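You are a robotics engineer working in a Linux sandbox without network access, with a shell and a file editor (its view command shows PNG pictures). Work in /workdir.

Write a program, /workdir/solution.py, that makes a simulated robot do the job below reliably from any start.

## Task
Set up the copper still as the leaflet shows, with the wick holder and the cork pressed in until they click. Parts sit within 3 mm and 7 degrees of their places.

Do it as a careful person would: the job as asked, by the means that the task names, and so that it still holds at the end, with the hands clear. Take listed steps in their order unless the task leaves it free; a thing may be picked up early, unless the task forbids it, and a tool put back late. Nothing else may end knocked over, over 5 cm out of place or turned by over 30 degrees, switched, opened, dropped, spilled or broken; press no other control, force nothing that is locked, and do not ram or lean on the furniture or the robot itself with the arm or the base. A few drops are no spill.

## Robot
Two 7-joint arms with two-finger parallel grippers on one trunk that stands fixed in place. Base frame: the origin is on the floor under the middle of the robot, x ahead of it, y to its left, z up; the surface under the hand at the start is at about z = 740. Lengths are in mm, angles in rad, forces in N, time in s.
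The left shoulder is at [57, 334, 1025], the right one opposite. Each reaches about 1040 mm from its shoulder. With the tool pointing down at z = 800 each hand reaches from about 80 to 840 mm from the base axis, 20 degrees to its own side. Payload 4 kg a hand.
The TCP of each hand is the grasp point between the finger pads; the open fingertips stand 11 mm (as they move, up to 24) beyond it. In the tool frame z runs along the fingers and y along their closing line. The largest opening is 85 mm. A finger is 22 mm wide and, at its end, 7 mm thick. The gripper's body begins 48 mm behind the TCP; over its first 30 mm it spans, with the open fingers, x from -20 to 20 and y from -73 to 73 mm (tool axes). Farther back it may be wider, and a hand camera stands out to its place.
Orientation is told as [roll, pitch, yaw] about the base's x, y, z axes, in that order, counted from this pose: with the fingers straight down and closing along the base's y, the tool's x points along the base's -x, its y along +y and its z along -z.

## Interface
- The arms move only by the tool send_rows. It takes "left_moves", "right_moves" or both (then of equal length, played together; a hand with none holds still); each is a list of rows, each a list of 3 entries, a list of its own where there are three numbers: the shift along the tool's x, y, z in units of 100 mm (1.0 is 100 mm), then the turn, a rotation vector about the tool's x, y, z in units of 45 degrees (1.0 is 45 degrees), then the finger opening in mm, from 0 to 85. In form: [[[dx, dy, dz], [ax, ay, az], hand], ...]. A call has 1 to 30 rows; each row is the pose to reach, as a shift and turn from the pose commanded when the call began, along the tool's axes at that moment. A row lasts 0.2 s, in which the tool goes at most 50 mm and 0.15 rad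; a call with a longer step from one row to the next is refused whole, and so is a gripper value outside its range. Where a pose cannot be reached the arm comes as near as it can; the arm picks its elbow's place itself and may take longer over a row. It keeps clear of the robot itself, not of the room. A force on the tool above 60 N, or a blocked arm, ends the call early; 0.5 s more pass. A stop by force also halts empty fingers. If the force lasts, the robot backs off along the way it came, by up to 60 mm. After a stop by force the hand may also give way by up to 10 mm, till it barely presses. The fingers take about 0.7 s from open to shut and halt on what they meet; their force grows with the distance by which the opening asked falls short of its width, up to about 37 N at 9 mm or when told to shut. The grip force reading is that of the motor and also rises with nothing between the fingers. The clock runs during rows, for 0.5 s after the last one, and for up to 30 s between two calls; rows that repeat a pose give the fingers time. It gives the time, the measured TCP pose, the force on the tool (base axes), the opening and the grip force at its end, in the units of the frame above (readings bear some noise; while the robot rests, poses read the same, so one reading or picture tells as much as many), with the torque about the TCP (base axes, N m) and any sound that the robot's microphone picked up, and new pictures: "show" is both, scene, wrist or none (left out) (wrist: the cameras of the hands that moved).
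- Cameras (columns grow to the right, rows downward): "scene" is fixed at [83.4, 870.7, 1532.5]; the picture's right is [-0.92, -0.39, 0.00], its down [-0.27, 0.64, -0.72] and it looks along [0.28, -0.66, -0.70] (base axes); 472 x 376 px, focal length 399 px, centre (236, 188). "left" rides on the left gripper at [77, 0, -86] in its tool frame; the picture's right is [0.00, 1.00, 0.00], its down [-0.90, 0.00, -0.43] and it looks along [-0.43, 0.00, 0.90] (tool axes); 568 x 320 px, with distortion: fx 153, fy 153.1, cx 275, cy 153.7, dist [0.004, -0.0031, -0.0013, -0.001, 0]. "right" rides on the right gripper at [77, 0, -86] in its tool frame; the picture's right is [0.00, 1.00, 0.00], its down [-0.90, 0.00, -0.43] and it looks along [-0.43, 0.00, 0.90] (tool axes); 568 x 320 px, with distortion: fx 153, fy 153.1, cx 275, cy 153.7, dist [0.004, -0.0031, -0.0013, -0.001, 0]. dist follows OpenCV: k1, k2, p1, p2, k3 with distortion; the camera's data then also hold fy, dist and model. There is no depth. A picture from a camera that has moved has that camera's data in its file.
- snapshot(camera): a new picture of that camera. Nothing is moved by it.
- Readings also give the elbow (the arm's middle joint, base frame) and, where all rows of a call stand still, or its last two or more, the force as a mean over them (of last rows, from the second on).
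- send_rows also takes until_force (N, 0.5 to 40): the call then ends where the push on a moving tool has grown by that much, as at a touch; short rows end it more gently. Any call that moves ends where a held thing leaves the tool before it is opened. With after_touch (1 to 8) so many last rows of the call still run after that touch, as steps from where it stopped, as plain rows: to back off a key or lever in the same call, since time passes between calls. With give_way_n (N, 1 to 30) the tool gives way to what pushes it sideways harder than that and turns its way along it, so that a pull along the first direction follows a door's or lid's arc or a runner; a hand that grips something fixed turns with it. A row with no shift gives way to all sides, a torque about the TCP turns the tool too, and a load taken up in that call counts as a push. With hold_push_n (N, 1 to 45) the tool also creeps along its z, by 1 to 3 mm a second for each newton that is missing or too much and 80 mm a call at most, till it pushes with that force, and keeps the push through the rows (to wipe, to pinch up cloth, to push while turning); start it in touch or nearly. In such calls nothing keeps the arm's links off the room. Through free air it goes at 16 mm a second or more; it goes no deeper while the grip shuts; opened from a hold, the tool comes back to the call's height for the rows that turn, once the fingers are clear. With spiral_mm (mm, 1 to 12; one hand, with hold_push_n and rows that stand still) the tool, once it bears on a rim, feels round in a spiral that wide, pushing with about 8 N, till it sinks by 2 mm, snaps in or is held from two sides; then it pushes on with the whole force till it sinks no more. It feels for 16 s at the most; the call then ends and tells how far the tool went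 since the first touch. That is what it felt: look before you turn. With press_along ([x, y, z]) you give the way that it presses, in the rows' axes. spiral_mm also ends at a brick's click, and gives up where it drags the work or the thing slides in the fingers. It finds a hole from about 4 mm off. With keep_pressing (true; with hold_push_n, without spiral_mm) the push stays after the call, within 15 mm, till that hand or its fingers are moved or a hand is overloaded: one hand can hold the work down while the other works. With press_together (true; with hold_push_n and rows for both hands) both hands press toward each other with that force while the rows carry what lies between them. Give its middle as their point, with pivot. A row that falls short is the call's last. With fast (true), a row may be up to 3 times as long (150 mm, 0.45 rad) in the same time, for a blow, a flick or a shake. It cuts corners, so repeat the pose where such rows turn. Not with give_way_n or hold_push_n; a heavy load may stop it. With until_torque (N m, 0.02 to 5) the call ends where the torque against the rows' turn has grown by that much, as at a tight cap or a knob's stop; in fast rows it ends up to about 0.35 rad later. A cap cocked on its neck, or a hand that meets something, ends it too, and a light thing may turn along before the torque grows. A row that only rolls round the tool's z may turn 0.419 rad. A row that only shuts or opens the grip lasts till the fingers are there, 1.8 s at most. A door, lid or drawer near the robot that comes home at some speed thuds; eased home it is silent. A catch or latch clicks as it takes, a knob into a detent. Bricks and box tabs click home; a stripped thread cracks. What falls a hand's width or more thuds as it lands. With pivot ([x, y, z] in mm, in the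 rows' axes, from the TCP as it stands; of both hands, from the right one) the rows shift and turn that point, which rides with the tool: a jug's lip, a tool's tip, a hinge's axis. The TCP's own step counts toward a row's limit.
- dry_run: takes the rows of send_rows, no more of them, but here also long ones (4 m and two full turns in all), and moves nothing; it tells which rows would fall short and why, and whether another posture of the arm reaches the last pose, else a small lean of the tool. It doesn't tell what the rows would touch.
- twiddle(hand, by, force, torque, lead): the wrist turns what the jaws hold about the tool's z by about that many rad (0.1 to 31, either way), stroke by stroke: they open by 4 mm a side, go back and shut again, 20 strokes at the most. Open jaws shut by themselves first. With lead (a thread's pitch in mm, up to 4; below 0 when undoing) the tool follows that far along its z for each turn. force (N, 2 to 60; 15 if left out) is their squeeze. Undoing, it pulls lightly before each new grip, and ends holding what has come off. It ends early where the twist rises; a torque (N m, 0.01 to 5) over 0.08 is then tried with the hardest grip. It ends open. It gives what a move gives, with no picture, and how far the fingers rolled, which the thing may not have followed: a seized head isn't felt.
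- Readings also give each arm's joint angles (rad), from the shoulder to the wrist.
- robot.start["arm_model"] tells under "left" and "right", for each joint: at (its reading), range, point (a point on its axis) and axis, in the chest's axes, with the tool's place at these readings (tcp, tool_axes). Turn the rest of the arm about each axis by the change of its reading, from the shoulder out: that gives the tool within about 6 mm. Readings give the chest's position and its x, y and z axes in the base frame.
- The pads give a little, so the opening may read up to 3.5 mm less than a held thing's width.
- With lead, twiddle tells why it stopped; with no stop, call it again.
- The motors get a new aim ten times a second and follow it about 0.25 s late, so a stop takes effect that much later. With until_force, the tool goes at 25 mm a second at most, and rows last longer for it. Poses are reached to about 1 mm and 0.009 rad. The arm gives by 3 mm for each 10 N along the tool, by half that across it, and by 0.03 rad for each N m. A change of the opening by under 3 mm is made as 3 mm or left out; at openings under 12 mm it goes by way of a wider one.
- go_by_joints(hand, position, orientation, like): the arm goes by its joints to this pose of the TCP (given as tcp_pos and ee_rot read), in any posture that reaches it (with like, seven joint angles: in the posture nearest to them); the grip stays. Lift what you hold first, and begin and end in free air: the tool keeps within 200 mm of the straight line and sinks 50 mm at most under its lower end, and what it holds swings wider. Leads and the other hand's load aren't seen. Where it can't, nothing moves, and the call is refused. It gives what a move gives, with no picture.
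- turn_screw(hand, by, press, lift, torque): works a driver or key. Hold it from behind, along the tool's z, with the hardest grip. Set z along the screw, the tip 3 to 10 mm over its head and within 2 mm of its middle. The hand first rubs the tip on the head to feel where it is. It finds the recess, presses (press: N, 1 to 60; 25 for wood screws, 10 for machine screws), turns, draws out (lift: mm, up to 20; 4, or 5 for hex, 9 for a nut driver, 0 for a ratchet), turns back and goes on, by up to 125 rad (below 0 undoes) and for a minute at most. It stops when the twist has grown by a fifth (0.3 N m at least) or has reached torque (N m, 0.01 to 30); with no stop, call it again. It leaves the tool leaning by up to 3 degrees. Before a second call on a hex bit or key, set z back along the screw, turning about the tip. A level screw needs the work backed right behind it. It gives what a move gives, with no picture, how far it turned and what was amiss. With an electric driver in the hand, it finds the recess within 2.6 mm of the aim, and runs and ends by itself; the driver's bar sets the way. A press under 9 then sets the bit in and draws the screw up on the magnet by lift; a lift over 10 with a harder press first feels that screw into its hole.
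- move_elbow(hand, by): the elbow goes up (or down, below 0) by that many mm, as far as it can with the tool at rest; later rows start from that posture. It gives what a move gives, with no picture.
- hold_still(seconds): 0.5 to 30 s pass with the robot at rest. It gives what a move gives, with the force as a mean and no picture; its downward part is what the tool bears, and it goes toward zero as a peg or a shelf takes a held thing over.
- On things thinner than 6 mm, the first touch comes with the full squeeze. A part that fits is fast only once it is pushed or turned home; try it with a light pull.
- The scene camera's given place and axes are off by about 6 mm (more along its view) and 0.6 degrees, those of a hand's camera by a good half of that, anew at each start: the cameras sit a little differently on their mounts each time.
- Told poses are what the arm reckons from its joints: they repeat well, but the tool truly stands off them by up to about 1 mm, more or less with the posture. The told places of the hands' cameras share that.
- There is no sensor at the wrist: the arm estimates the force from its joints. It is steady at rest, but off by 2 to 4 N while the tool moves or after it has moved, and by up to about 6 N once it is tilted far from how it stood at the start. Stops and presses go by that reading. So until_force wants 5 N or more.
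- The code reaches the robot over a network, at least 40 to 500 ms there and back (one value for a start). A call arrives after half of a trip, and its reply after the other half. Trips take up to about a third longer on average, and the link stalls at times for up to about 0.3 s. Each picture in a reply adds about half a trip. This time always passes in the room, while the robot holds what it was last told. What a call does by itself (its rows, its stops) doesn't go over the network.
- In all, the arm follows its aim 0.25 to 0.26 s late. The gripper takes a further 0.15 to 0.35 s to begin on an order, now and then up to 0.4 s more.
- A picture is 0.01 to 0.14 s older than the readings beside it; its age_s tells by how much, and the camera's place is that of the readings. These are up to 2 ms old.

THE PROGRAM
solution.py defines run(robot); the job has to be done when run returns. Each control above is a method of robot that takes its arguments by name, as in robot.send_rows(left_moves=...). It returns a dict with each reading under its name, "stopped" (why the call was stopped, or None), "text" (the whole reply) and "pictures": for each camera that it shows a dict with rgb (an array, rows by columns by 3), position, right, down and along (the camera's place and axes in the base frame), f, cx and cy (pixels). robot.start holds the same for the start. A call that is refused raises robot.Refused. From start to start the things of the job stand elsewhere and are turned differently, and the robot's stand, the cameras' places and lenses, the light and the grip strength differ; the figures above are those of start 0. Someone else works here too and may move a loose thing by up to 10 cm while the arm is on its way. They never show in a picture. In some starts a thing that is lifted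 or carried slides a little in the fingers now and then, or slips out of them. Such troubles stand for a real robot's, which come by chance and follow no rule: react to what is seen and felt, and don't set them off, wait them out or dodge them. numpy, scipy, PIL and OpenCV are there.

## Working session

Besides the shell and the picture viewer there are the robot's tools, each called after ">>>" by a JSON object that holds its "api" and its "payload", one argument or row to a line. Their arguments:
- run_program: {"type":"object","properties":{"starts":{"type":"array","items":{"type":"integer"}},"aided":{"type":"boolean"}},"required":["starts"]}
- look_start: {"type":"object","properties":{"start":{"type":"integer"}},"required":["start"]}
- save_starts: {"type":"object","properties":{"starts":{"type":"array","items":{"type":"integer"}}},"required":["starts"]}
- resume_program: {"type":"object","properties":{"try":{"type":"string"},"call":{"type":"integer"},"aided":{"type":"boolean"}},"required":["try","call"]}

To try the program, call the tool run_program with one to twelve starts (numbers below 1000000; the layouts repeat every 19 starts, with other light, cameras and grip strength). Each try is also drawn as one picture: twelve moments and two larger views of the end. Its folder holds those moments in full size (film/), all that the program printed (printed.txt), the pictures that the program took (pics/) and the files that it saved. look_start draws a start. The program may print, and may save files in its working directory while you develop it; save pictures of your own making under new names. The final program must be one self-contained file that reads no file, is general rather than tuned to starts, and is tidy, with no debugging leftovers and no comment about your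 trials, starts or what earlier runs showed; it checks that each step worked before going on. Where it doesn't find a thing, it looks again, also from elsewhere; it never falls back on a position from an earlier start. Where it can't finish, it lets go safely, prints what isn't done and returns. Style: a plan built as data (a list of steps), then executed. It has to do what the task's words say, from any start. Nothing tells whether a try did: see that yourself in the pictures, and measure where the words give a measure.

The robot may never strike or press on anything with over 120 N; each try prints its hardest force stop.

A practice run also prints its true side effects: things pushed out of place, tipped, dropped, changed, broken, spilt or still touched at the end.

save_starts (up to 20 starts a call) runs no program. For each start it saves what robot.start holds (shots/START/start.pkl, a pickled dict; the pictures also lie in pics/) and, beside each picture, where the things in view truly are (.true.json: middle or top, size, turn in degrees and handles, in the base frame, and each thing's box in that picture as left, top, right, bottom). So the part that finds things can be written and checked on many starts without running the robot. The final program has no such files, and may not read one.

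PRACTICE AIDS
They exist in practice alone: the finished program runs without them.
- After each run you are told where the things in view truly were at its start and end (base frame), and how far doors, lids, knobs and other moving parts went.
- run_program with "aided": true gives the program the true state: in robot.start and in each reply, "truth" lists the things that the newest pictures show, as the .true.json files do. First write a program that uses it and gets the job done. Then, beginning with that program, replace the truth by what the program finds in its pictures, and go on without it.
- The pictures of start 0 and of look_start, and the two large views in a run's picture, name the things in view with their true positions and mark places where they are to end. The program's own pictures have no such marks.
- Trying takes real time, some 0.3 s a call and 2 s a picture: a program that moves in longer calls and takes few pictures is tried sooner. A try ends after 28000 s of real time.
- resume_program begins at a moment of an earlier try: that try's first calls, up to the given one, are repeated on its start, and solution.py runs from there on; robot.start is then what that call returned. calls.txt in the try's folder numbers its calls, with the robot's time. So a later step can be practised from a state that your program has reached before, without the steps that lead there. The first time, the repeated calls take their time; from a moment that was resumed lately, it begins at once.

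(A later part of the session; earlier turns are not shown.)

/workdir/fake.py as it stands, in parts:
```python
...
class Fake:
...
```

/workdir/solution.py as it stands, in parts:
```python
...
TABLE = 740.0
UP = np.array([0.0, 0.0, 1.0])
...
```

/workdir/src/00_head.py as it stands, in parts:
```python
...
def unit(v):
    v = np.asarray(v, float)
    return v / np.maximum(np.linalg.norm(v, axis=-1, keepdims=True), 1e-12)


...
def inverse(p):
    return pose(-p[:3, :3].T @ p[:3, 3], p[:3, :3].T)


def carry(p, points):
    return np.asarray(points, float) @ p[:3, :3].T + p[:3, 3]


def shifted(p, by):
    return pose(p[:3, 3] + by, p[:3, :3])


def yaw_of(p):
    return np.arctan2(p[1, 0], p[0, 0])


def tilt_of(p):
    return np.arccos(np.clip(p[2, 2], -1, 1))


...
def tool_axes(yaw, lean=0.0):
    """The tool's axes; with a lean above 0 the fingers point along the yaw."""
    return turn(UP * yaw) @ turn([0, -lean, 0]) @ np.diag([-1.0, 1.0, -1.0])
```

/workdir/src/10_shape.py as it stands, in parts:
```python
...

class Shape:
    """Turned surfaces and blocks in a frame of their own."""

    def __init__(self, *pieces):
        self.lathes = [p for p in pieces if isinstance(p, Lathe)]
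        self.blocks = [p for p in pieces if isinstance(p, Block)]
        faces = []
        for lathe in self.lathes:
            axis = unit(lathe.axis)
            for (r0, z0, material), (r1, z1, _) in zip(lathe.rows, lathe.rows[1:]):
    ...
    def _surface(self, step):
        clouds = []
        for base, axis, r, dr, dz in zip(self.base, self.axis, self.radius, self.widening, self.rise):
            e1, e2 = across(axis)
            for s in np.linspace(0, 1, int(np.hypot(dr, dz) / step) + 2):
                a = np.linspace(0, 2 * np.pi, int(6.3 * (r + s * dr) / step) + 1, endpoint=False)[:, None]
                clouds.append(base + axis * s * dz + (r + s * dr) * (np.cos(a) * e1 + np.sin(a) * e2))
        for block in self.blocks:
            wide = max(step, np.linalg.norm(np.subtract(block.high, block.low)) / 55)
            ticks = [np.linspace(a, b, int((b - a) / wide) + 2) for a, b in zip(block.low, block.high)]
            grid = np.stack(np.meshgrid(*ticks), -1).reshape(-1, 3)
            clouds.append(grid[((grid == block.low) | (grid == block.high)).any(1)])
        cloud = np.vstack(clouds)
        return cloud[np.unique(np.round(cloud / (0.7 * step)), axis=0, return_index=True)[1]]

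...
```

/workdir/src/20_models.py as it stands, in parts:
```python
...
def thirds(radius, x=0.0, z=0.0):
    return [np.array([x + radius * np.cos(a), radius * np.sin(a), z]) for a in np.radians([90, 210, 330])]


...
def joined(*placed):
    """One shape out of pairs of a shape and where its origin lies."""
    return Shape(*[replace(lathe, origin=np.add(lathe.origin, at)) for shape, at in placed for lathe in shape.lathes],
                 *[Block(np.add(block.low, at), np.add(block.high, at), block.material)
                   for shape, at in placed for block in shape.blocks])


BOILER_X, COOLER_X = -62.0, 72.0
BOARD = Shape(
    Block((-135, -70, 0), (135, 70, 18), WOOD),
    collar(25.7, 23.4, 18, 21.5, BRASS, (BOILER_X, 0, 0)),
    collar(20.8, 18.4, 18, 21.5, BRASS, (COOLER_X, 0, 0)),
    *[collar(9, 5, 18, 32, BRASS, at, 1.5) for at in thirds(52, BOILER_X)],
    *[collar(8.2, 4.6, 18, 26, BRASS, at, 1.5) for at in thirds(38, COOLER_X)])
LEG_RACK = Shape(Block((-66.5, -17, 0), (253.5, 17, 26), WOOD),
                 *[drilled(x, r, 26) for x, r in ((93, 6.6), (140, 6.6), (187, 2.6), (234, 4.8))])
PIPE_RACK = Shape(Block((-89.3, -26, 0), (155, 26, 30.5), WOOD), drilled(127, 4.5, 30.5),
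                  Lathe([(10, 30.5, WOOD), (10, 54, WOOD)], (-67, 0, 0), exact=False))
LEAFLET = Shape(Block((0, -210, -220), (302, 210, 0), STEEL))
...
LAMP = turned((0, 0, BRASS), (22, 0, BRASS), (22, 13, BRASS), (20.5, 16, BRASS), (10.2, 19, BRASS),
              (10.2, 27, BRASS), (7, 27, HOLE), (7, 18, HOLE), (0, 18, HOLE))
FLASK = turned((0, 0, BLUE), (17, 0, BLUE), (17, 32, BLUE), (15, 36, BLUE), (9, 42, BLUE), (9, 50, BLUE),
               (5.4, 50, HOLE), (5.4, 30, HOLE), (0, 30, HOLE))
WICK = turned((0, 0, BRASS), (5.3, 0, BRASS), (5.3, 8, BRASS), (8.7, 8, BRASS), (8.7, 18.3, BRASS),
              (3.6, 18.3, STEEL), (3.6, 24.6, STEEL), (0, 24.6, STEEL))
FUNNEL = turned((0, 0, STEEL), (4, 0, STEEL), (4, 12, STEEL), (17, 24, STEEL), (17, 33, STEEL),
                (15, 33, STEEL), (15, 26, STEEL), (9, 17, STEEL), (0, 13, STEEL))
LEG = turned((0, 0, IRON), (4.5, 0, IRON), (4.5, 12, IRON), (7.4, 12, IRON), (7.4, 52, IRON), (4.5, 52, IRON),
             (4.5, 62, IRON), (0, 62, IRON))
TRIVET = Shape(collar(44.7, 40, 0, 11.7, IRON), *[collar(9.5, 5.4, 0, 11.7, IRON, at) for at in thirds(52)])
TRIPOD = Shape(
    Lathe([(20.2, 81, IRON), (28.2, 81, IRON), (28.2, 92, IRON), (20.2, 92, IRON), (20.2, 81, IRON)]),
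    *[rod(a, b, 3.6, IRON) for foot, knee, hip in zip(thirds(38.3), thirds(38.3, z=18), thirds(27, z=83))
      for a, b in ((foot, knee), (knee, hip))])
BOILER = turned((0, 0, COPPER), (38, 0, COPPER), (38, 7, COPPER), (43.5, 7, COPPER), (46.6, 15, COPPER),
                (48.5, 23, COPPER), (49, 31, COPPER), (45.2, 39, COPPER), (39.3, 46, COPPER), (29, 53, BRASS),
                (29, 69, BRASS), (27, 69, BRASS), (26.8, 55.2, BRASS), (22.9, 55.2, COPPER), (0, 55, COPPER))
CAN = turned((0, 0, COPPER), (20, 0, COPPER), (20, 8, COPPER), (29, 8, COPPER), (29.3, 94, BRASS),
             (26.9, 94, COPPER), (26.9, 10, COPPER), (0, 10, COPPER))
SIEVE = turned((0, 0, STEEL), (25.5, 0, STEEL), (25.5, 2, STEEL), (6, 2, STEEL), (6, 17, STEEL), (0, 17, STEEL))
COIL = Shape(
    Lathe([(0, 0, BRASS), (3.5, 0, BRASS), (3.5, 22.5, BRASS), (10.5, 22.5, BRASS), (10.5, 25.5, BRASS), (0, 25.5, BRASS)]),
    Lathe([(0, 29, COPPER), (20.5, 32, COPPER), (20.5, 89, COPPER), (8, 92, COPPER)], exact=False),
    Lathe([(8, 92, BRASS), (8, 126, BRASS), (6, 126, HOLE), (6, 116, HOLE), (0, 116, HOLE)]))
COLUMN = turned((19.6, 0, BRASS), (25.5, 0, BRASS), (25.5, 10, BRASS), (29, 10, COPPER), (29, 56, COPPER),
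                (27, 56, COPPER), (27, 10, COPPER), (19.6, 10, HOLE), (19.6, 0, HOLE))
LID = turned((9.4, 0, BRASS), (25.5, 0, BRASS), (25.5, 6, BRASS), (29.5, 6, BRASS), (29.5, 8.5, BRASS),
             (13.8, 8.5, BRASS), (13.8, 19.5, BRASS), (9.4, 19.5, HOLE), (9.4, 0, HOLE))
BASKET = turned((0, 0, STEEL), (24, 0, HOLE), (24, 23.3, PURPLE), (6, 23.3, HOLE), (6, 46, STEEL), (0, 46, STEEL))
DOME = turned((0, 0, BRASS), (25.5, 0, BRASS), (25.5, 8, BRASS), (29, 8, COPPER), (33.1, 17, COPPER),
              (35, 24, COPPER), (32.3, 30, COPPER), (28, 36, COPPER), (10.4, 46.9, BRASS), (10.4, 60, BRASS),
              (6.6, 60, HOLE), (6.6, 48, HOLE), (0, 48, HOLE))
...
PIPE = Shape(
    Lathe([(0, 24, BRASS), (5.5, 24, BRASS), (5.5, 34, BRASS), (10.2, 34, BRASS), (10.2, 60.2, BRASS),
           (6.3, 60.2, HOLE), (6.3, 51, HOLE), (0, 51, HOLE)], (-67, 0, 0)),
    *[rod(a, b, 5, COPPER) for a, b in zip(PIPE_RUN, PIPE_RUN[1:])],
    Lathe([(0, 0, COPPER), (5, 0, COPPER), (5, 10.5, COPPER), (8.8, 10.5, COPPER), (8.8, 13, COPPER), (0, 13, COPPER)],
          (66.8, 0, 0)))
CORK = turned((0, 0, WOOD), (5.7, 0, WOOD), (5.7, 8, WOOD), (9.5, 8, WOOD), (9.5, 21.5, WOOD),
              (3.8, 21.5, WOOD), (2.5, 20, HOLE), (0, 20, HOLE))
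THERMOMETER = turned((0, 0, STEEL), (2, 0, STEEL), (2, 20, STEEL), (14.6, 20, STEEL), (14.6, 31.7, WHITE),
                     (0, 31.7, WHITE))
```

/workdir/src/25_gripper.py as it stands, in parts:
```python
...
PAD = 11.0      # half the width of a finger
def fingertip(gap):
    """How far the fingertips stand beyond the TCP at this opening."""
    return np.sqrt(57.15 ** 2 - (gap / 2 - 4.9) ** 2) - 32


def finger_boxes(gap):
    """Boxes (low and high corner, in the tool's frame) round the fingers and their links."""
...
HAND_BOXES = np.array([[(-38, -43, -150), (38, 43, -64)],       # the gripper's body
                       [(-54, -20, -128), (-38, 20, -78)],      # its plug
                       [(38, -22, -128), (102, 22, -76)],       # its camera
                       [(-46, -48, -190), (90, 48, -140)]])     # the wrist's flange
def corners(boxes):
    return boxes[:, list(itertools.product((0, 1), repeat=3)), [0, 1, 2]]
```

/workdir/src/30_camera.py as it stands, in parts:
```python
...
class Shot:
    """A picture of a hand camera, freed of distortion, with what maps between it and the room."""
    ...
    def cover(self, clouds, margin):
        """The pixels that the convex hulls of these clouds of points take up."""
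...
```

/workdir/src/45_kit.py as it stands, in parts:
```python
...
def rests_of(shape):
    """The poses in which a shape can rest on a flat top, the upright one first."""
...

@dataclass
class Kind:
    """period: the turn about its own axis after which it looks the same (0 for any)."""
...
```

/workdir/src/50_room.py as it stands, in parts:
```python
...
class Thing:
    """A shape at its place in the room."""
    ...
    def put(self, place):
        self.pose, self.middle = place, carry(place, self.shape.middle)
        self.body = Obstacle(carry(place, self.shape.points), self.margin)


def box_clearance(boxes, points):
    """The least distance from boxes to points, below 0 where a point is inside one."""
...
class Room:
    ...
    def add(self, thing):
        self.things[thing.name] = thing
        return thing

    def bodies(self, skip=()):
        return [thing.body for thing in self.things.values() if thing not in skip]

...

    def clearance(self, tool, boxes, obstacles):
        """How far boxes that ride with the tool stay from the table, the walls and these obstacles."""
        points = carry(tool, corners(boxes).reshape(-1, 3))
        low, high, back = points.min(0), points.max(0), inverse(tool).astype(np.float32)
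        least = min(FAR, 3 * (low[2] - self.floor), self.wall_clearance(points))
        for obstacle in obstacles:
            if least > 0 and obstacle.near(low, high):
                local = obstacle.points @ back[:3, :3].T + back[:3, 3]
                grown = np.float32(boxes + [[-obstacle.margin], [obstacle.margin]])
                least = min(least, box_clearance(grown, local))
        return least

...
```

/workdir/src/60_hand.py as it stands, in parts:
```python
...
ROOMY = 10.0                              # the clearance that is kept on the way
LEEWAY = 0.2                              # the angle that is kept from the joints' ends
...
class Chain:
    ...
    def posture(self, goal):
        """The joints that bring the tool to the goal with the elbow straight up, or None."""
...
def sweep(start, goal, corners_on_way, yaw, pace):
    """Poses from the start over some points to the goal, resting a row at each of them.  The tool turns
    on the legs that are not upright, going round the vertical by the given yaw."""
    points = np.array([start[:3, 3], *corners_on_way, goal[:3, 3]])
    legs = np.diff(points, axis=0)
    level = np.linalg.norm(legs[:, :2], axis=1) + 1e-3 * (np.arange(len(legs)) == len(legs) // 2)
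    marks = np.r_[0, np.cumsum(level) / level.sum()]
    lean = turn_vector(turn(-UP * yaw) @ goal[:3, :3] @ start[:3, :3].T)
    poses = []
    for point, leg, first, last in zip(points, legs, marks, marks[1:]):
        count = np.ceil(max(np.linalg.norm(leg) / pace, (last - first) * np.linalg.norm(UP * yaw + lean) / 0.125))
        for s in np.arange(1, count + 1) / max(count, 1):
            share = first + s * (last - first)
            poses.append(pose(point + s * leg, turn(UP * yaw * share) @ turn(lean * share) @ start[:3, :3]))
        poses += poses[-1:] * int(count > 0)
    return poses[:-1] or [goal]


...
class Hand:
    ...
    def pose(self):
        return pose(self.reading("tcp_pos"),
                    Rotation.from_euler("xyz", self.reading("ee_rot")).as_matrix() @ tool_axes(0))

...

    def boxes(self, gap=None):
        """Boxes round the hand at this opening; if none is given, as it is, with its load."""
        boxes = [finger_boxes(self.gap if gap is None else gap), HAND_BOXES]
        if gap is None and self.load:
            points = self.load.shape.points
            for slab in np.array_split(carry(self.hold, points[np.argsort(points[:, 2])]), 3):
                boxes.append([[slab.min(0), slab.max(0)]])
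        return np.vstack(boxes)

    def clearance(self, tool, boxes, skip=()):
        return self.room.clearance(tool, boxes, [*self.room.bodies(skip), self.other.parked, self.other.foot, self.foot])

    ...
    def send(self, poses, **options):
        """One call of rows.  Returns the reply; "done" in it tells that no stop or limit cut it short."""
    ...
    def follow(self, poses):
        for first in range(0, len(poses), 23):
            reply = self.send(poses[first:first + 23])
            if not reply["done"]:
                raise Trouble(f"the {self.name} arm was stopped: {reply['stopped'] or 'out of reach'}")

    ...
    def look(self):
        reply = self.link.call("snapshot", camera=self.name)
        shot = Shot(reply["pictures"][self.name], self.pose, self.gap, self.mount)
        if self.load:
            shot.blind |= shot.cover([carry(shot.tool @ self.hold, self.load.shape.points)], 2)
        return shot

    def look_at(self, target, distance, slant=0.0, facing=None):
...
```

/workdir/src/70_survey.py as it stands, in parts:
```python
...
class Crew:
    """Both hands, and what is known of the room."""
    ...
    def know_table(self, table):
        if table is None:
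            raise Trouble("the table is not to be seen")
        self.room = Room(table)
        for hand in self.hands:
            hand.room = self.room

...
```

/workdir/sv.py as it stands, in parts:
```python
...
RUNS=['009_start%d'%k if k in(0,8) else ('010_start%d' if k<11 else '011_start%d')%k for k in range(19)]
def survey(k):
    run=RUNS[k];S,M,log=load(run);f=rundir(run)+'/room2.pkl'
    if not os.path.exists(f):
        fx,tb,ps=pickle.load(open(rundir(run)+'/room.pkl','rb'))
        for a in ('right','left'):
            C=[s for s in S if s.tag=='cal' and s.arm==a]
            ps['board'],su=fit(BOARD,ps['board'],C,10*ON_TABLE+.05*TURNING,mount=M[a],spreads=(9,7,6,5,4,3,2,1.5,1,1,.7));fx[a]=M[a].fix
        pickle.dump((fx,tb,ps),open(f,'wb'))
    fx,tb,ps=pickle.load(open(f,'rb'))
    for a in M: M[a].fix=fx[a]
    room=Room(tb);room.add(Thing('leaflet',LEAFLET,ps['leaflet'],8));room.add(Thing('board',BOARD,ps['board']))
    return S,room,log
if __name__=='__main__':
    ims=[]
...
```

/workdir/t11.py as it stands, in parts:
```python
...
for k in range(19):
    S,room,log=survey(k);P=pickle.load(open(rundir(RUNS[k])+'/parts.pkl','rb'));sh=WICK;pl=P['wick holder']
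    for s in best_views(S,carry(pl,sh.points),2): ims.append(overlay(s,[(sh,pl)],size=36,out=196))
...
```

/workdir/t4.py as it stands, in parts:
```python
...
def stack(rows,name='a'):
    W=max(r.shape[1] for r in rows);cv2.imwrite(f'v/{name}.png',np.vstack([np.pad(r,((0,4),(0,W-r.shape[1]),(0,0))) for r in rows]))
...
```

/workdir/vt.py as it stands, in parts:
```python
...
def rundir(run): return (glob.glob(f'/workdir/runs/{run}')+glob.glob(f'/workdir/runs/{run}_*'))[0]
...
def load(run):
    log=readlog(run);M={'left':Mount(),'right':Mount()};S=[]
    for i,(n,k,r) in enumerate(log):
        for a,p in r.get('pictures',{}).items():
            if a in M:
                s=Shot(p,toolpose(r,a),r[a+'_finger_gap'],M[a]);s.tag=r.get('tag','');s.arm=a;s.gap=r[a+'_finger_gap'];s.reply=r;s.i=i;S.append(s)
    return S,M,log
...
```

View /workdir/start0/pics/000_scene.png

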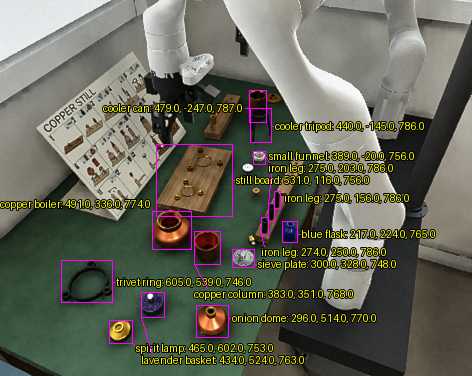

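View /workdir/v/leaf2.png

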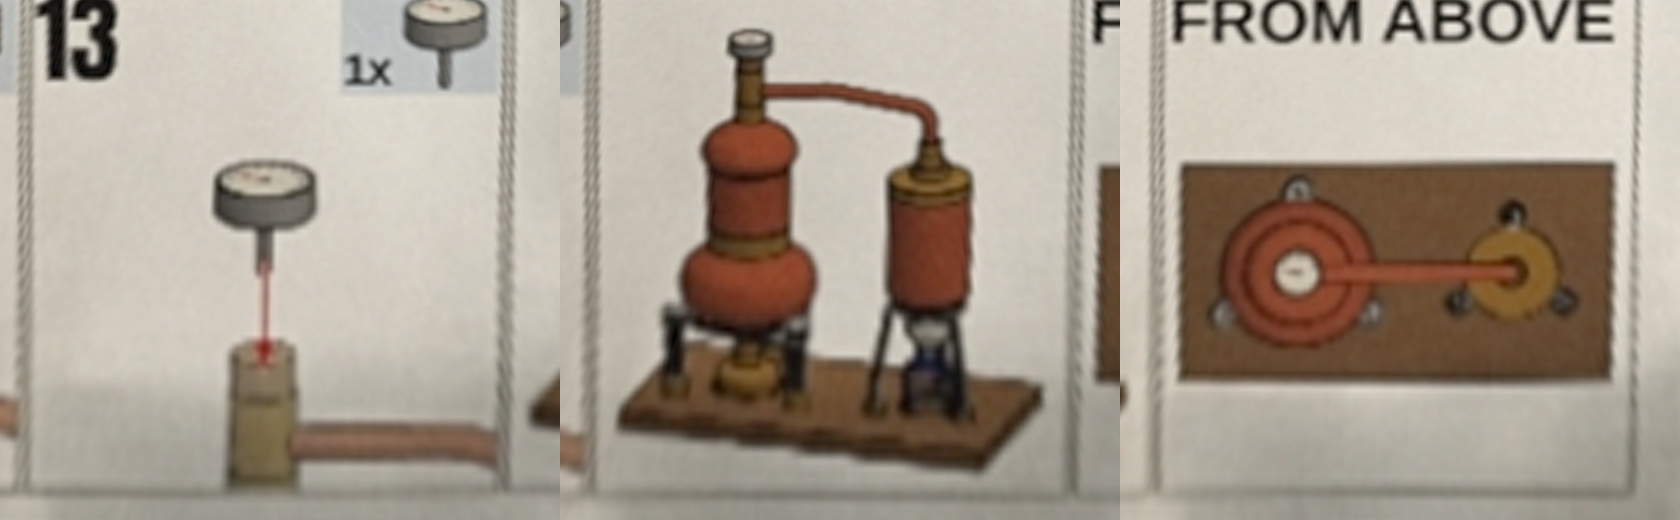

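View /workdir/v/lay.png

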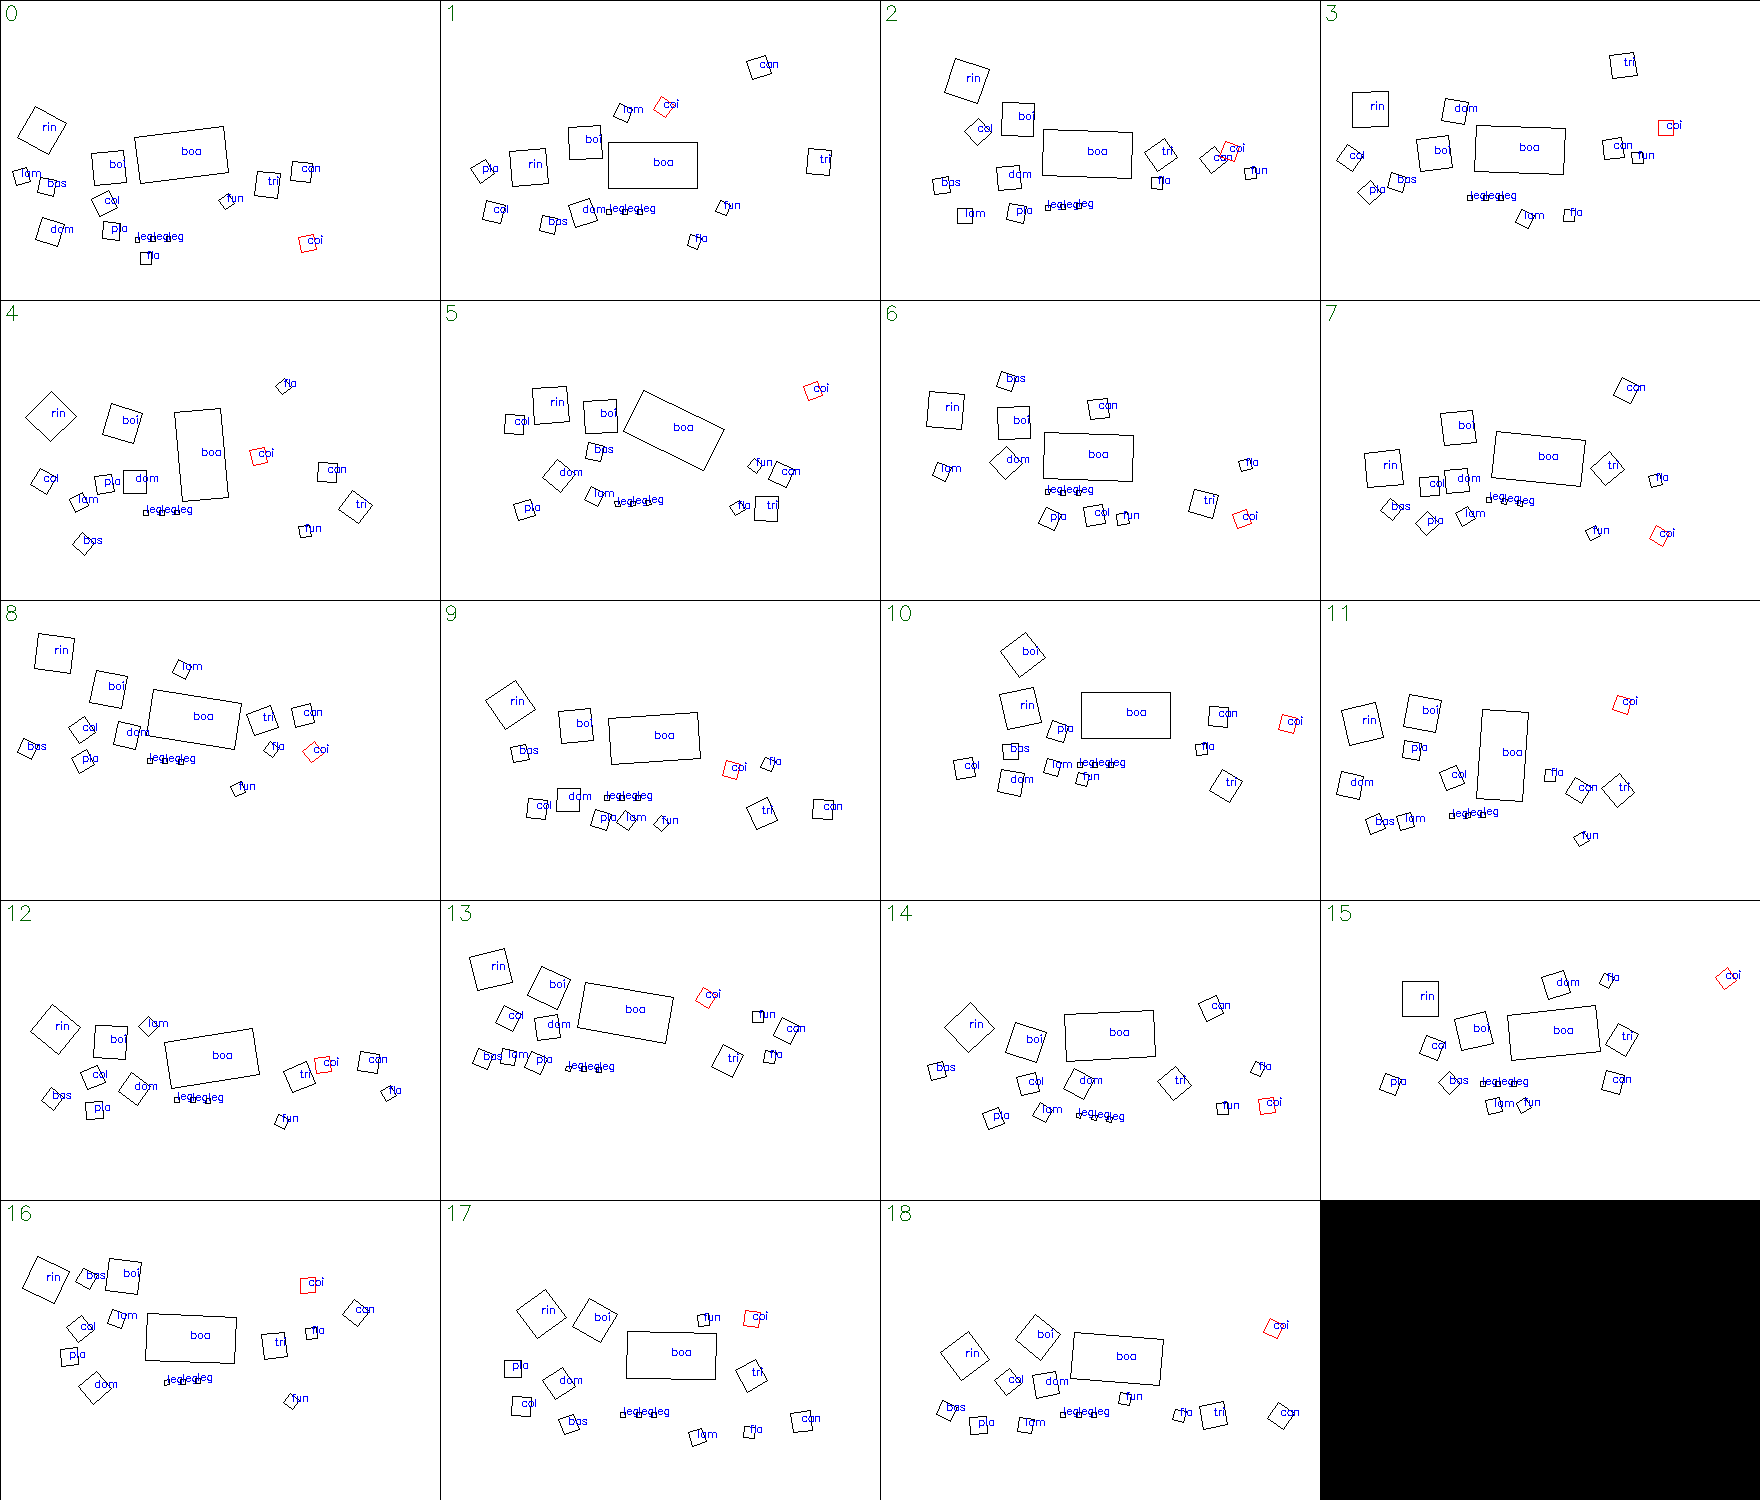

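```bash
cd /workdir; python3 - <<'EOF'
import re
def sub(f,a,b,n=1):
    s=open(f).read();assert s.count(a)>=1,(f,a);open(f,'w').write(s.replace(a,b) if n==0 else s.replace(a,b,n))
# kit with grips
s=open('src/45_kit.py').read()
i=s.index('@dataclass\nclass Kind')
s=s[:i]+'''@dataclass(frozen=True)
class Grip:
    """A line on a part along which the pads can take it, and its width there.
    yaw: from the part's y to the line along which the fingers close."""
    width: float
    start: tuple
    end: tuple
    yaw: float = 0.0


def round_grip(width, low, high):
    return Grip(width, (0, 0, low), (0, 0, high))


class Kind:
    """A sort of part.  period: the turn about its own axis after which it looks the same (0 for any)."""

    def __init__(self, shape, *grips, period=0.0, topples=False):
        self.shape, self.grips, self.period, self.rests = shape, grips, period, rests_of(shape)
        self.usual = [rest for rest in self.rests if tilt_of(rest) < (1.7 if topples else 0.1)]

    def period_at(self, rest):
        return self.period if abs(rest[2, 2]) > 0.99 else WHOLE


THIRD, WHOLE = 2 * np.pi / 3, 2 * np.pi
LEGS = ["first leg", "second leg", "third leg"]
RACKS = {"leg rack": (LEG_RACK, {name: (x, 0, 14) for name, x in zip(LEGS, (-47, 0, 47))}),
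         "pipe rack": (PIPE_RACK, {"pipe": (0, 0, 21)})}
KINDS = {
    "boiler": Kind(BOILER, round_grip(58, 53, 69)),
    "dome": Kind(DOME, round_grip(20.8, 47, 60)),
    "can": Kind(CAN, round_grip(58.4, 8, 94)),
    "column": Kind(COLUMN, round_grip(58, 10, 56)),
    "trivet": Kind(TRIVET, Grip(6.2, (0, -41.6, 0), (0, -41.6, 11.7)), period=THIRD),
    "tripod": Kind(TRIPOD, Grip(56.4, (0, 0, 81), (0, 0, 92), np.pi / 2), period=THIRD),
    "basket": Kind(BASKET, round_grip(12, 24, 46)),
    "flask": Kind(FLASK, round_grip(34, 0, 32), round_grip(18, 42, 50)),
    "lid": Kind(LID, round_grip(27.6, 8.5, 19.5)),
    "lamp": Kind(LAMP, round_grip(44, 0, 13), round_grip(20.4, 19, 27)),
    "sieve": Kind(SIEVE, round_grip(12, 2, 17)),
    "coil": Kind(COIL, round_grip(16, 94, 126), topples=True),
    "funnel": Kind(FUNNEL, round_grip(34, 24, 33), topples=True),
    "thermometer": Kind(THERMOMETER, round_grip(29.2, 20, 31.7), topples=True),
    "wick holder": Kind(WICK, round_grip(17.4, 8, 18.3), topples=True),
    "cork": Kind(CORK, round_grip(19, 8, 21.5), topples=True)}
LOOSE = list(KINDS)
KINDS.update(dict.fromkeys(LEGS, Kind(LEG, round_grip(14.8, 12, 52))),
             pipe=Kind(PIPE, Grip(10, (-24, 0, 48.2), (0, 0, 50)), period=WHOLE))
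KINDS.update({name: Kind(joined((rack, (0, 0, 0)), *[(KINDS[part].shape, at) for part, at in parts.items()]), period=WHOLE)
              for name, (rack, parts) in RACKS.items()})
'''
open('src/45_kit.py','w').write(s)
sub('src/50_room.py','def clearance(self, tool, boxes, obstacles):\n        """How far boxes that ride with the tool stay from the table, the walls and these obstacles."""','def clearance(self, tool, boxes, obstacles, floor):\n        """How far boxes that ride with the tool stay from the walls and these obstacles, and thrice\n        how far from the floor\'s height."""')
sub('src/50_room.py','3 * (low[2] - self.floor)','3 * (low[2] - floor)')
sub('src/60_hand.py','''    def clearance(self, tool, boxes, skip=()):
        return self.room.clearance(tool, boxes, [*self.room.bodies(skip), self.other.parked, self.other.foot, self.foot])''','''    def clearance(self, tool, boxes, skip=(), floor=None):
        obstacles = [*self.room.bodies(skip), self.other.parked, self.other.foot, self.foot]
        return self.room.clearance(tool, boxes, obstacles, floor or self.room.floor)''')
sub('src/60_hand.py','''    def boxes(self, gap=None):
        """Boxes round the hand at this opening; if none is given, as it is, with its load."""
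        boxes = [finger_boxes(self.gap if gap is None else gap), HAND_BOXES]
        if gap is None and self.load:
            points = self.load.shape.points
            for slab in np.array_split(carry(self.hold, points[np.argsort(points[:, 2])]), 3):
                boxes.append([[slab.min(0), slab.max(0)]])
        return np.vstack(boxes)
''','''    def boxes(self):
        """Boxes round the hand with its load, or at the opening that it has and the one it is to have."""
        boxes = [finger_boxes(self.gap), HAND_BOXES]
        if self.load:
            points = self.load.shape.points
            for slab in np.array_split(carry(self.hold, points[np.argsort(points[:, 2])]), 3):
                boxes.append([[slab.min(0), slab.max(0)]])
        elif abs(self.opening - self.gap) > 3:
            boxes.append(finger_boxes(self.opening))
        return np.vstack(boxes)
''')
sub('src/60_hand.py','''        for first in range(0, len(poses), 23):
            reply = self.send(poses[first:first + 23])''','''        for row in range(0, len(poses), 23):
            reply = self.send(poses[row:row + 23])''')
sub('src/60_hand.py','''    for point, leg, first, last in zip(points, legs, marks, marks[1:]):
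        count = np.ceil(max(np.linalg.norm(leg) / pace, (last - first) * np.linalg.norm(UP * yaw + lean) / 0.125))
        for s in np.arange(1, count + 1) / max(count, 1):
            share = first + s * (last - first)''','''    for point, leg, before, after in zip(points, legs, marks, marks[1:]):
        count = np.ceil(max(np.linalg.norm(leg) / pace, (after - before) * np.linalg.norm(UP * yaw + lean) / 0.125))
        for s in np.arange(1, count + 1) / max(count, 1):
            share = before + s * (after - before)''')
sub('src/60_hand.py','''        shot = Shot(reply["pictures"][self.name], self.pose, self.gap, self.mount)
        if self.load:
            shot.blind |= shot.cover([carry(shot.tool @ self.hold, self.load.shape.points)], 2)
        return shot
''','''        if self.load:
            self.load.put(self.pose @ self.hold)
        return Shot(reply["pictures"][self.name], self.pose, self.gap, self.mount)
''')
EOF
cat > src/75_grasp.py <<'EOF'


# ---------------------------------------------------------------- choosing how to take a part

@dataclass
class Hold:
    """One way of having a part in the fingers: the tool's pose in the part's frame, the part's width,
    and the middle of where the pads touch it."""
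    cost: float
    tool: np.ndarray
    width: float
    pivot: np.ndarray


@dataclass
class Berth:
    """Where a part stands while it is taken or let go of, and how wide the fingers open there."""
    cost: float
    place: np.ndarray
    opening: float


@lru_cache(maxsize=None)
def holds_of(kind):
    """All the ways in which the pads get a good line on a part and nothing else touches it, the best first."""
    holds = []
    for grip in kind.grips:
        line, tip = np.linspace(grip.start, grip.end, 80), fingertip(grip.width)
        boxes = np.vstack([finger_boxes(grip.width + 3), HAND_BOXES])
        near = kind.shape.points[np.abs(kind.shape.points[:, 2] - grip.end[2]) < 80]
        for flip, lean, aside, deep in itertools.product(
                (0, np.pi) if kind.period else (0,), np.arange(-6, 7) / 4, range(-9, 10, 3),
                (*np.arange(-3, 14, 1.5), 16, 19, 22, 26)):
            tool = pose(grip.end, tool_axes(grip.yaw + flip, lean)) @ pose((aside, 0, deep - tip))
            x, _, z = carry(inverse(tool), line).T
            touching = (np.abs(x) < PAD - 1) & (z < tip - 1) & (z > tip - 30)
            length = touching.mean() * np.linalg.norm(line[-1] - line[0])
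            if length > 5 and box_clearance(boxes, carry(inverse(tool), near)) > 1:
                from_tip = tip - z[touching].mean()
                cost = 10 / length + abs(x[touching].mean()) / 15 + 1 / from_tip + from_tip / 100 + 0.5 * lean ** 2
                holds.append(Hold(cost, tool, grip.width, line[touching].mean(0)))
    return sorted(holds, key=lambda hold: hold.cost)


def spins_of(kind, place):
    """The poses that a part at this place has when it is turned into itself."""
    if kind.period:
        return [place @ pose(yaw=yaw) for yaw in np.arange(0, WHOLE - 0.1, kind.period)]
    level = np.arctan2(place[2, 1], place[2, 0]) if tilt_of(place) > 0.1 else -yaw_of(place)
    return [place @ pose(yaw=level + yaw) for yaw in np.arange(36) * WHOLE / 36]


class Site:
    """A place where a hand is to take or leave a part, straight from above."""

    def __init__(self, hand, thing, place, rise):
        self.hand, self.thing, self.rise = hand, thing, rise
        self.places = np.array(spins_of(KINDS[thing.name], place))
        self.own = carry(place, thing.shape.points).astype(np.float32)
        self.bearing = unit((place[:3, 3] - hand.chain.shoulder) * (1, 1, 0))
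        self.eases = {}

    def ease(self, tool):
        """How easy the arm's posture is down there and above it; nearly the same tools share the answer."""
        key = tuple(np.round(tool[:3, ::2].ravel(), 2))
        if key not in self.eases:
            self.eases[key] = min(self.hand.ease(self.hand.chain.posture(shifted(tool, UP * up))) for up in (0, self.rise))
        return self.eases[key]

    def room_for(self, tool, hold, opening):
        """The least clearance of the fingers on their way down and while they close."""
        boxes = np.vstack([finger_boxes(opening), HAND_BOXES])
        least = self.hand.clearance(tool, np.vstack([boxes, finger_boxes(hold.width)[::5]]), [self.thing], TABLE)
        for up in (10, 22, 40):
            if least > 1.5:
                above = shifted(tool, UP * up)
                least = min(least, self.hand.clearance(above, boxes, [self.thing], TABLE))
                if box_clearance(boxes, carry(inverse(above), self.own)) < 1:
                    return 0.0
        return least

    def berth(self, hold, limit):
        """The best way to be here with this hold at a cost under the limit, or None."""
        tools = self.places @ hold.tool
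        tilts = np.arccos(np.clip(-tools[:, 2, 2], -1, 1))
        priors = 0.4 * tilts ** 2 + 0.1 * (1 - tools[:, :3, 0] @ self.bearing) + 8 * np.abs(tools[:, 2, 1]) ** 2
        lowest = (tools[:, 2, :3] @ corners(finger_boxes(hold.width)[::5]).reshape(-1, 3).T).min(1) + tools[:, 2, 3]
        priors[lowest < TABLE + 0.5] = np.inf
        best = None
        for i in np.argsort(priors):
            if priors[i] >= limit:
                break
            ease = self.ease(tools[i])
            strain = priors[i] + 2 * max(0, 0.55 - ease)
            for extra, pinch in ((15, 0.0), (10, 0.3), (6, 1.2)):
                if ease > LEEWAY and strain + pinch < limit:
                    opening = np.clip(hold.width + extra, 14, 85)
                    room = self.room_for(tools[i], hold, opening)
                    cost = strain + pinch + (3 / max(room, 1)) ** 2 - (3 / min(max(room, 1), 8)) ** 2 * (room > 8)
                    if room > 1.5 and cost < limit:
                        best, limit = Berth(cost, self.places[i], opening), cost
        return best


@dataclass
class Transfer:
    """Which hand takes a part how, where from and where to."""
    cost: float
    hand: Hand
    hold: Hold
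    start: Berth
    end: Berth


def plan_transfer(hands, thing, goal, rise, limit=12.0):
    """The best way for one of the hands to bring a thing to the goal, or None.
    rise: from how high above the goal it has to come straight down."""
    best, sites = None, [(Site(hand, thing, thing.pose, 50), Site(hand, thing, goal, rise)) for hand in hands]
    for hold in holds_of(KINDS[thing.name]):
        for here, there in sites:
            start = hold.cost < limit and here.berth(hold, limit - hold.cost)
            end = start and there.berth(hold, limit - hold.cost - start.cost)
            if end:
                best = Transfer(hold.cost + start.cost + end.cost, here.hand, hold, start, end)
                limit = best.cost - 0.05
    return best
EOF
cat > src/80_plan.py <<'EOF'


# ---------------------------------------------------------------- the plan

@dataclass(frozen=True)
class Step:
    """A part, the things that take it, where its origin ends on the board, and how deep it goes into them."""
    part: str
    onto: tuple
    seat: tuple
    depth: float
    clicks: bool = False


PLAN = [
    Step("lamp", ("board",), (BOILER_X, 0, 18), 3.5),
    Step("flask", ("board",), (COOLER_X, 0, 18), 3.5),
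    Step("wick holder", ("lamp",), (BOILER_X, 0, 37), 8, clicks=True),
    Step("funnel", ("flask",), (COOLER_X, 0, 56), 12),
    *[Step(leg, ("board",), tuple(socket), 12) for leg, socket in zip(LEGS, thirds(52, BOILER_X, 20))],
    Step("trivet", tuple(LEGS), (BOILER_X, 0, 72), 10),
    Step("tripod", ("board",), (COOLER_X, 0, 18), 8),
    Step("boiler", ("trivet",), (BOILER_X, 0, 77), 7),
    Step("can", ("tripod",), (COOLER_X, 0, 102), 8),
    Step("sieve", ("boiler",), (BOILER_X, 0, 132), 14),
    Step("coil", ("can",), (COOLER_X, 0, 92), 20),
    Step("column", ("boiler",), (BOILER_X, 0, 136), 10),
    Step("lid", ("coil",), (COOLER_X, 0, 190), 28),
    Step("basket", ("column",), (BOILER_X, 0, 146), 46),
    Step("dome", ("column",), (BOILER_X, 0, 184), 8),
    Step("pipe", ("dome", "coil"), (5, 0, 210), 10),
    Step("cork", ("pipe",), (BOILER_X, 0, 262), 8, clicks=True),
    Step("thermometer", ("cork",), (BOILER_X, 0, 263.5), 20)]
EOF
cat > t20.py <<'EOF'
from fake import *
from sv import RUNS
def setup(k):
    f=Fake(k);c=Crew(f);P=pickle.load(open(rundir(RUNS[k])+'/parts.pkl','rb'));fx,tb,ps=pickle.load(open(rundir(RUNS[k])+'/room2.pkl','rb'))
    c.know_table(tb);r=c.room;r.floor=TABLE+15
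    for n,p in P.items():
        if n=='leaflet': r.add(Thing(n,LEAFLET,p,8))
        elif n=='board': r.add(Thing(n,BOARD,p))
        elif n in RACKS:
            r.add(Thing(n,RACKS[n][0],p))
            for m,at in RACKS[n][1].items(): r.add(Thing(m,KINDS[m].shape,p@pose(at)))
        else: r.add(Thing(n,KINDS[n].shape,p))
    return f,c
if __name__=='__main__':
  t=time.time();print({n:len(holds_of(k)) for n,k in KINDS.items() if k.grips},time.time()-t)
  for k in map(int,sys.argv[1:]):
    f,c=setup(k);out=[];T=time.time()
    for st in PLAN:
        th=c.room.things[st.part];goal=c.room.things['board'].pose@pose(st.seat);t=time.time()
        tr=plan_transfer(c.hands,th,goal,st.depth+25)
        if not tr: out.append(f'{st.part[:5]} NONE {time.time()-t:.0f}s')
        else:
            a,b=[np.degrees(np.arccos(min(1,-(x.place@tr.hold.tool)[2,2]))) for x in(tr.start,tr.end)]
            if tr.cost>2.6 or time.time()-t>2: out.append(f'{st.part[:5]} {tr.hand.name[0]} {tr.hold.cost:.1f}+{tr.start.cost:.1f}+{tr.end.cost:.1f} {a:.0f}/{b:.0f} {time.time()-t:.0f}s')
        th.put(goal)
    print(k,f'{time.time()-T:.0f}s','; '.join(out),flush=True)
EOF
timeout 550 python3 t20.py 0 1 2
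```

```text
{'boiler': 394, 'dome': 284, 'can': 804, 'column': 804, 'trivet': 84, 'tripod': 1456, 'basket': 592, 'flask': 858, 'lid': 70, 'lamp': 808, 'sieve': 227, 'coil': 790, 'funnel': 783, 'thermometer': 783, 'wick holder': 790, 'cork': 790, 'first leg': 783, 'second leg': 783, 'third leg': 783, 'pipe': 1050} 4.725602149963379
0 46s lamp l 1.8+-0.1+-0.1 0/0 4s; flask r 1.0+-0.0+0.0 14/14 2s; wick  NONE 0s; sieve r 1.4+0.3+1.1 14/14 8s; lid r 1.8+0.1+0.6 14/14 1s; baske l 0.9+0.0+0.8 0/0 5s; cork r 1.5+-0.1+1.0 0/0 19s; therm r 1.2+0.0+0.4 14/14 4s
1 56s lamp l 1.8+-0.0+-0.1 0/0 8s; wick  NONE 1s; sieve l 1.1+-0.0+0.8 0/0 3s; coil NONE 1s; baske l 1.1+0.4+1.3 14/14 15s; cork r 1.5+-0.0+0.9 0/0 21s; therm r 1.2+0.1+0.5 14/14 2s
2 44s lamp l 2.4+0.1+-0.1 14/14 6s; flask l 0.9+-0.1+0.1 0/0 2s; wick  NONE 1s; sieve r 1.4+-0.0+1.2 14/14 7s; coil r 1.5+0.1+1.5 18/72 4s; baske l 0.9+0.1+0.8 0/0 5s; cork l 1.5+0.5+0.6 0/0 16s
```

```bash
cd /workdir; python3 - <<'EOF'
def sub(f,a,b,n=1):
    s=open(f).read();assert s.count(a)>=1,(f,a);open(f,'w').write(s.replace(a,b) if n==0 else s.replace(a,b,n))
sub('src/10_shape.py','''        for block in self.blocks:
            wide = max(step, np.linalg.norm(np.subtract(block.high, block.low)) / 55)
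            ticks = [np.linspace(a, b, int((b - a) / wide) + 2) for a, b in zip(block.low, block.high)]
            grid = np.stack(np.meshgrid(*ticks), -1).reshape(-1, 3)
            clouds.append(grid[((grid == block.low) | (grid == block.high)).any(1)])
''','''        for block in self.blocks:
            clouds.append(skin(block.low, block.high, max(step, np.linalg.norm(np.subtract(block.high, block.low)) / 55)))
''')
sub('src/10_shape.py','''class Shape:
''','''def skin(low, high, step):
    """Points on the faces of a box, a step apart at most."""
    ticks = [np.linspace(a, b, int((b - a) / step) + 2) for a, b in zip(low, high)]
    grid = np.stack(np.meshgrid(*ticks), -1).reshape(-1, 3)
    return grid[((grid == low) | (grid == high)).any(1)]


class Shape:
''')
s=open('src/75_grasp.py').read()
i=s.index('class Site:');j=s.index('@dataclass\nclass Transfer')
s=s[:i]+'''@lru_cache(maxsize=None)
def hand_skin(width, opening):
    """Points on the hand at an opening and on its fingertips when they have closed to a width."""
    fine = np.vstack([finger_boxes(opening)[[0, 1, 5, 6]], finger_boxes(width)[::5]])
    coarse = np.vstack([finger_boxes(opening)[[2, 3, 4, 7, 8, 9]], HAND_BOXES]) + [[-3], [3]]
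    return np.vstack([skin(*box, 4.0) for box in fine] + [skin(*box, 12.0) for box in coarse]).astype(np.float32)


class Site:
    """A place where a part is to be taken or left, straight from above.  It keeps how high
    the hand has to stay round it, for several clearances."""
    CLEARANCES, DREADS = (1.5, 3, 5, 8), np.array([np.inf, 4.0, 1.0, 0.3, 0.0])
    SPAN = 330

    def __init__(self, room, thing, place, rise):
        self.thing, self.rise, self.eases = thing, rise, {}
        self.places = np.array(spins_of(KINDS[thing.name], place))
        self.corner = place[:2, 3] - self.SPAN
        heights = np.full((2 * self.SPAN,) * 2, TABLE, np.float32)
        for body in room.bodies([thing]):
            cells = np.round(body.points[:, :2] - self.corner).astype(int)
            within = ((cells >= 0) & (cells < 2 * self.SPAN)).all(1)
            np.maximum.at(heights, tuple(cells[within].T), body.points[within, 2] + 2 * body.margin)
        heights = cv2.morphologyEx(heights, cv2.MORPH_CLOSE, np.ones((9, 9)))
        self.heights = np.stack([
            cv2.dilate(heights, cv2.getStructuringElement(cv2.MORPH_ELLIPSE, (2 * int(c + 0.5) + 1,) * 2)).ravel() + c / 2.5
            for c in self.CLEARANCES])

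    def crowding(self, tool, points):
        """What it costs that these points of the hand come near to things."""
        x, y, z = tool[:3, :3].astype(np.float32) @ points.T + (tool[:3, 3:] - np.r_[self.corner - 0.5, 0][:, None])
        cells = x.astype(int) * 2 * self.SPAN + y.astype(int)
        return self.DREADS[(z > self.heights.take(cells, axis=1, mode="clip")).all(1).sum()]

    def strain(self, hand, tool):
        """What the arm's posture costs, down there and above; tools that point alike share the answer."""
        key = hand.name, *np.round(tool[:3, ::2].ravel(), 2)
        if key not in self.eases:
            self.eases[key] = min(hand.ease(hand.chain.posture(shifted(tool, UP * up))) for up in (0, self.rise))
            if self.eases[key] > LEEWAY and hand.clearance(shifted(tool, UP * self.rise), HAND_BOXES) < ROOMY + 2:
                self.eases[key] = 0.0
        return 2 * max(0, 0.55 - self.eases[key]) if self.eases[key] > LEEWAY else np.inf

    def berth(self, hand, hold, limit):
        """The best way for a hand to be here with this hold at a cost under the limit, or None."""
        tools = self.places @ hold.tool
        outward = unit((tools[0, :3, 3] - hand.chain.shoulder) * (1, 1, 0))
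        tilts = np.arccos(np.clip(-tools[:, 2, 2], -1, 1))
        priors = 0.4 * tilts ** 2 + 0.1 * (1 - tools[:, :3, 0] @ outward) + 20 * tools[:, 2, 1] ** 2
        tips = corners(finger_boxes(hold.width)[::5]).reshape(-1, 3)
        priors[(tools[:, 2, :3] @ tips.T).min(1) + tools[:, 2, 3] < TABLE + 0.6] = np.inf
        priors[np.abs(tools[:, 2, 1]) > 0.25] = np.inf
        best = None
        for i in np.argsort(priors):
            if priors[i] >= limit:
                break
            strain = priors[i] + self.strain(hand, tools[i])
            for extra, pinch in ((15, 0.0), (10, 0.3), (6, 1.2)):
                if strain + pinch < limit:
                    opening = min(max(hold.width + extra, 14), 85)
                    cost = strain + pinch + self.crowding(tools[i], hand_skin(hold.width, opening))
                    if cost < limit:
                        best, limit = Berth(cost, self.places[i], opening), cost - 0.02
        return best


'''+s[j:]
i=s.index('    best, sites = None')
s=s[:i]+'''    best, room = None, hands[0].room
    here, there = Site(room, thing, thing.pose, 50), Site(room, thing, goal, rise)
    for hold, hand in itertools.product(holds_of(KINDS[thing.name]), hands):
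        start = hold.cost < limit and here.berth(hand, hold, limit - hold.cost)
        end = start and there.berth(hand, hold, limit - hold.cost - start.cost)
        if end:
            best = Transfer(hold.cost + start.cost + end.cost, hand, hold, start, end)
            limit = 0.93 * best.cost
    return best
'''
open('src/75_grasp.py','w').write(s)
EOF
timeout 550 python3 t20.py 0 1 2
```

```text
{'boiler': 394, 'dome': 284, 'can': 804, 'column': 804, 'trivet': 84, 'tripod': 1456, 'basket': 592, 'flask': 858, 'lid': 70, 'lamp': 808, 'sieve': 227, 'coil': 790, 'funnel': 783, 'thermometer': 783, 'wick holder': 790, 'cork': 790, 'first leg': 783, 'second leg': 783, 'third leg': 783, 'pipe': 1050} 4.592337131500244
0 9s wick  NONE 0s; sieve r 1.4+0.2+1.4 14/14 1s; cork r 1.5+0.0+0.5 0/0 3s
1 10s wick  NONE 1s; coil NONE 0s; baske l 1.0+0.8+1.3 14/14 3s; cork r 1.5+0.0+0.5 0/0 3s
2 10s lamp l 2.4+0.3+0.0 14/14 2s; wick  NONE 0s; sieve r 1.4+0.0+1.3 14/14 1s; coil r 1.8+0.2+0.7 18/72 1s; cork r 1.8+0.1+0.0 14/14 3s
```

```bash
cd /workdir; cat > t21.py <<'EOF'
from t20 import *
for k,n in ((0,'wick holder'),(1,'wick holder'),(2,'wick holder'),(1,'coil')):
    f,c=setup(k)
    for st in PLAN:
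        th=c.room.things[st.part];goal=c.room.things['board'].pose@pose(st.seat)
        if st.part==n: break
        th.put(goal)
    print(k,n,th.pose[:3,3],th.pose[:3,2])
    a,b=Site(c.room,th,th.pose,50),Site(c.room,th,goal,st.depth+25)
    R={}
    for h in holds_of(KINDS[n]):
        lean=round(np.arctan2(h.tool[0,2],-h.tool[2,2]),2)
        for hand in c.hands:
            x,y=[s.berth(hand,h,20) for s in (a,b)]
            R.setdefault(lean,[]).append((x.cost if x else 99,y.cost if y else 99))
    for l in sorted(R): print('  ',l,np.min(R[l],0),np.min(np.sum(R[l],1)).round(1),end=';')
    print()
EOF
python3 t21.py
```

```text
0 wick holder [304.28 267.93 748.7 ] [-0.67  0.74  0.  ]
   -1.5 [99 99] 198;   -1.25 [99.    1.78] 100.8;   -1.0 [99.    4.47] 103.5;   -0.75 [99.    0.58] 99.6;   -0.5 [99.    0.46] 99.5;   -0.25 [99.    0.04] 99.0;   0.0 [99.  0.] 99.0;   0.25 [99.    0.03] 99.0;   0.5 [99.    0.46] 99.5;   0.75 [99.    0.61] 99.6;   1.0 [99.    4.51] 103.5;   1.25 [99 99] 198;   1.5 [99 99] 198;
1 wick holder [298.7  154.32 748.7 ] [ 0.5  -0.87  0.  ]
   -1.5 [ 5.5 99. ] 104.5;   -1.25 [99.    1.77] 100.8;   -1.0 [99.    4.47] 103.5;   -0.75 [99.    0.57] 99.6;   -0.5 [99.    0.45] 99.4;   -0.25 [99.    0.04] 99.0;   0.0 [99.  0.] 99.0;   0.25 [99.    0.03] 99.0;   0.5 [99.    0.44] 99.4;   0.75 [99.    0.61] 99.6;   1.0 [99.   4.5] 103.5;   1.25 [99 99] 198;   1.5 [ 5.39 99.  ] 104.4;
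2 wick holder [ 425.98 -253.77  748.7 ] [ 0.7  -0.71  0.  ]
   -1.5 [ 0.35 99.  ] 99.3;   -1.25 [99.    1.86] 100.9;   -1.0 [99.    4.47] 103.5;   -0.75 [99.    0.59] 99.6;   -0.5 [99.    0.44] 99.4;   -0.25 [99.    0.03] 99.0;   0.0 [99.  0.] 99.0;   0.25 [99.    0.03] 99.0;   0.5 [99.    0.45] 99.4;   0.75 [99.    0.61] 99.6;   1.0 [99.   4.5] 103.5;   1.25 [ 4.42 99.  ] 103.4;   1.5 [ 0.46 99.  ] 99.5;
1 coil [639.65 -61.32 760.5 ] [0.56 0.83 0.  ]
   -1.5 [99.    1.26] 100.3;   -1.25 [99.    0.71] 99.7;   -1.0 [99.    0.46] 99.5;   -0.75 [99.    0.27] 99.3;   -0.5 [99.    0.12] 99.1;   -0.25 [99.    0.03] 99.0;   0.0 [99.  0.] 99.0;   0.25 [99.    0.09] 99.1;   0.5 [99.    0.19] 99.2;   0.75 [99.    0.33] 99.3;   1.0 [99.    0.51] 99.5;   1.25 [99.    0.74] 99.7;   1.5 [99.    1.04] 100.0;
```

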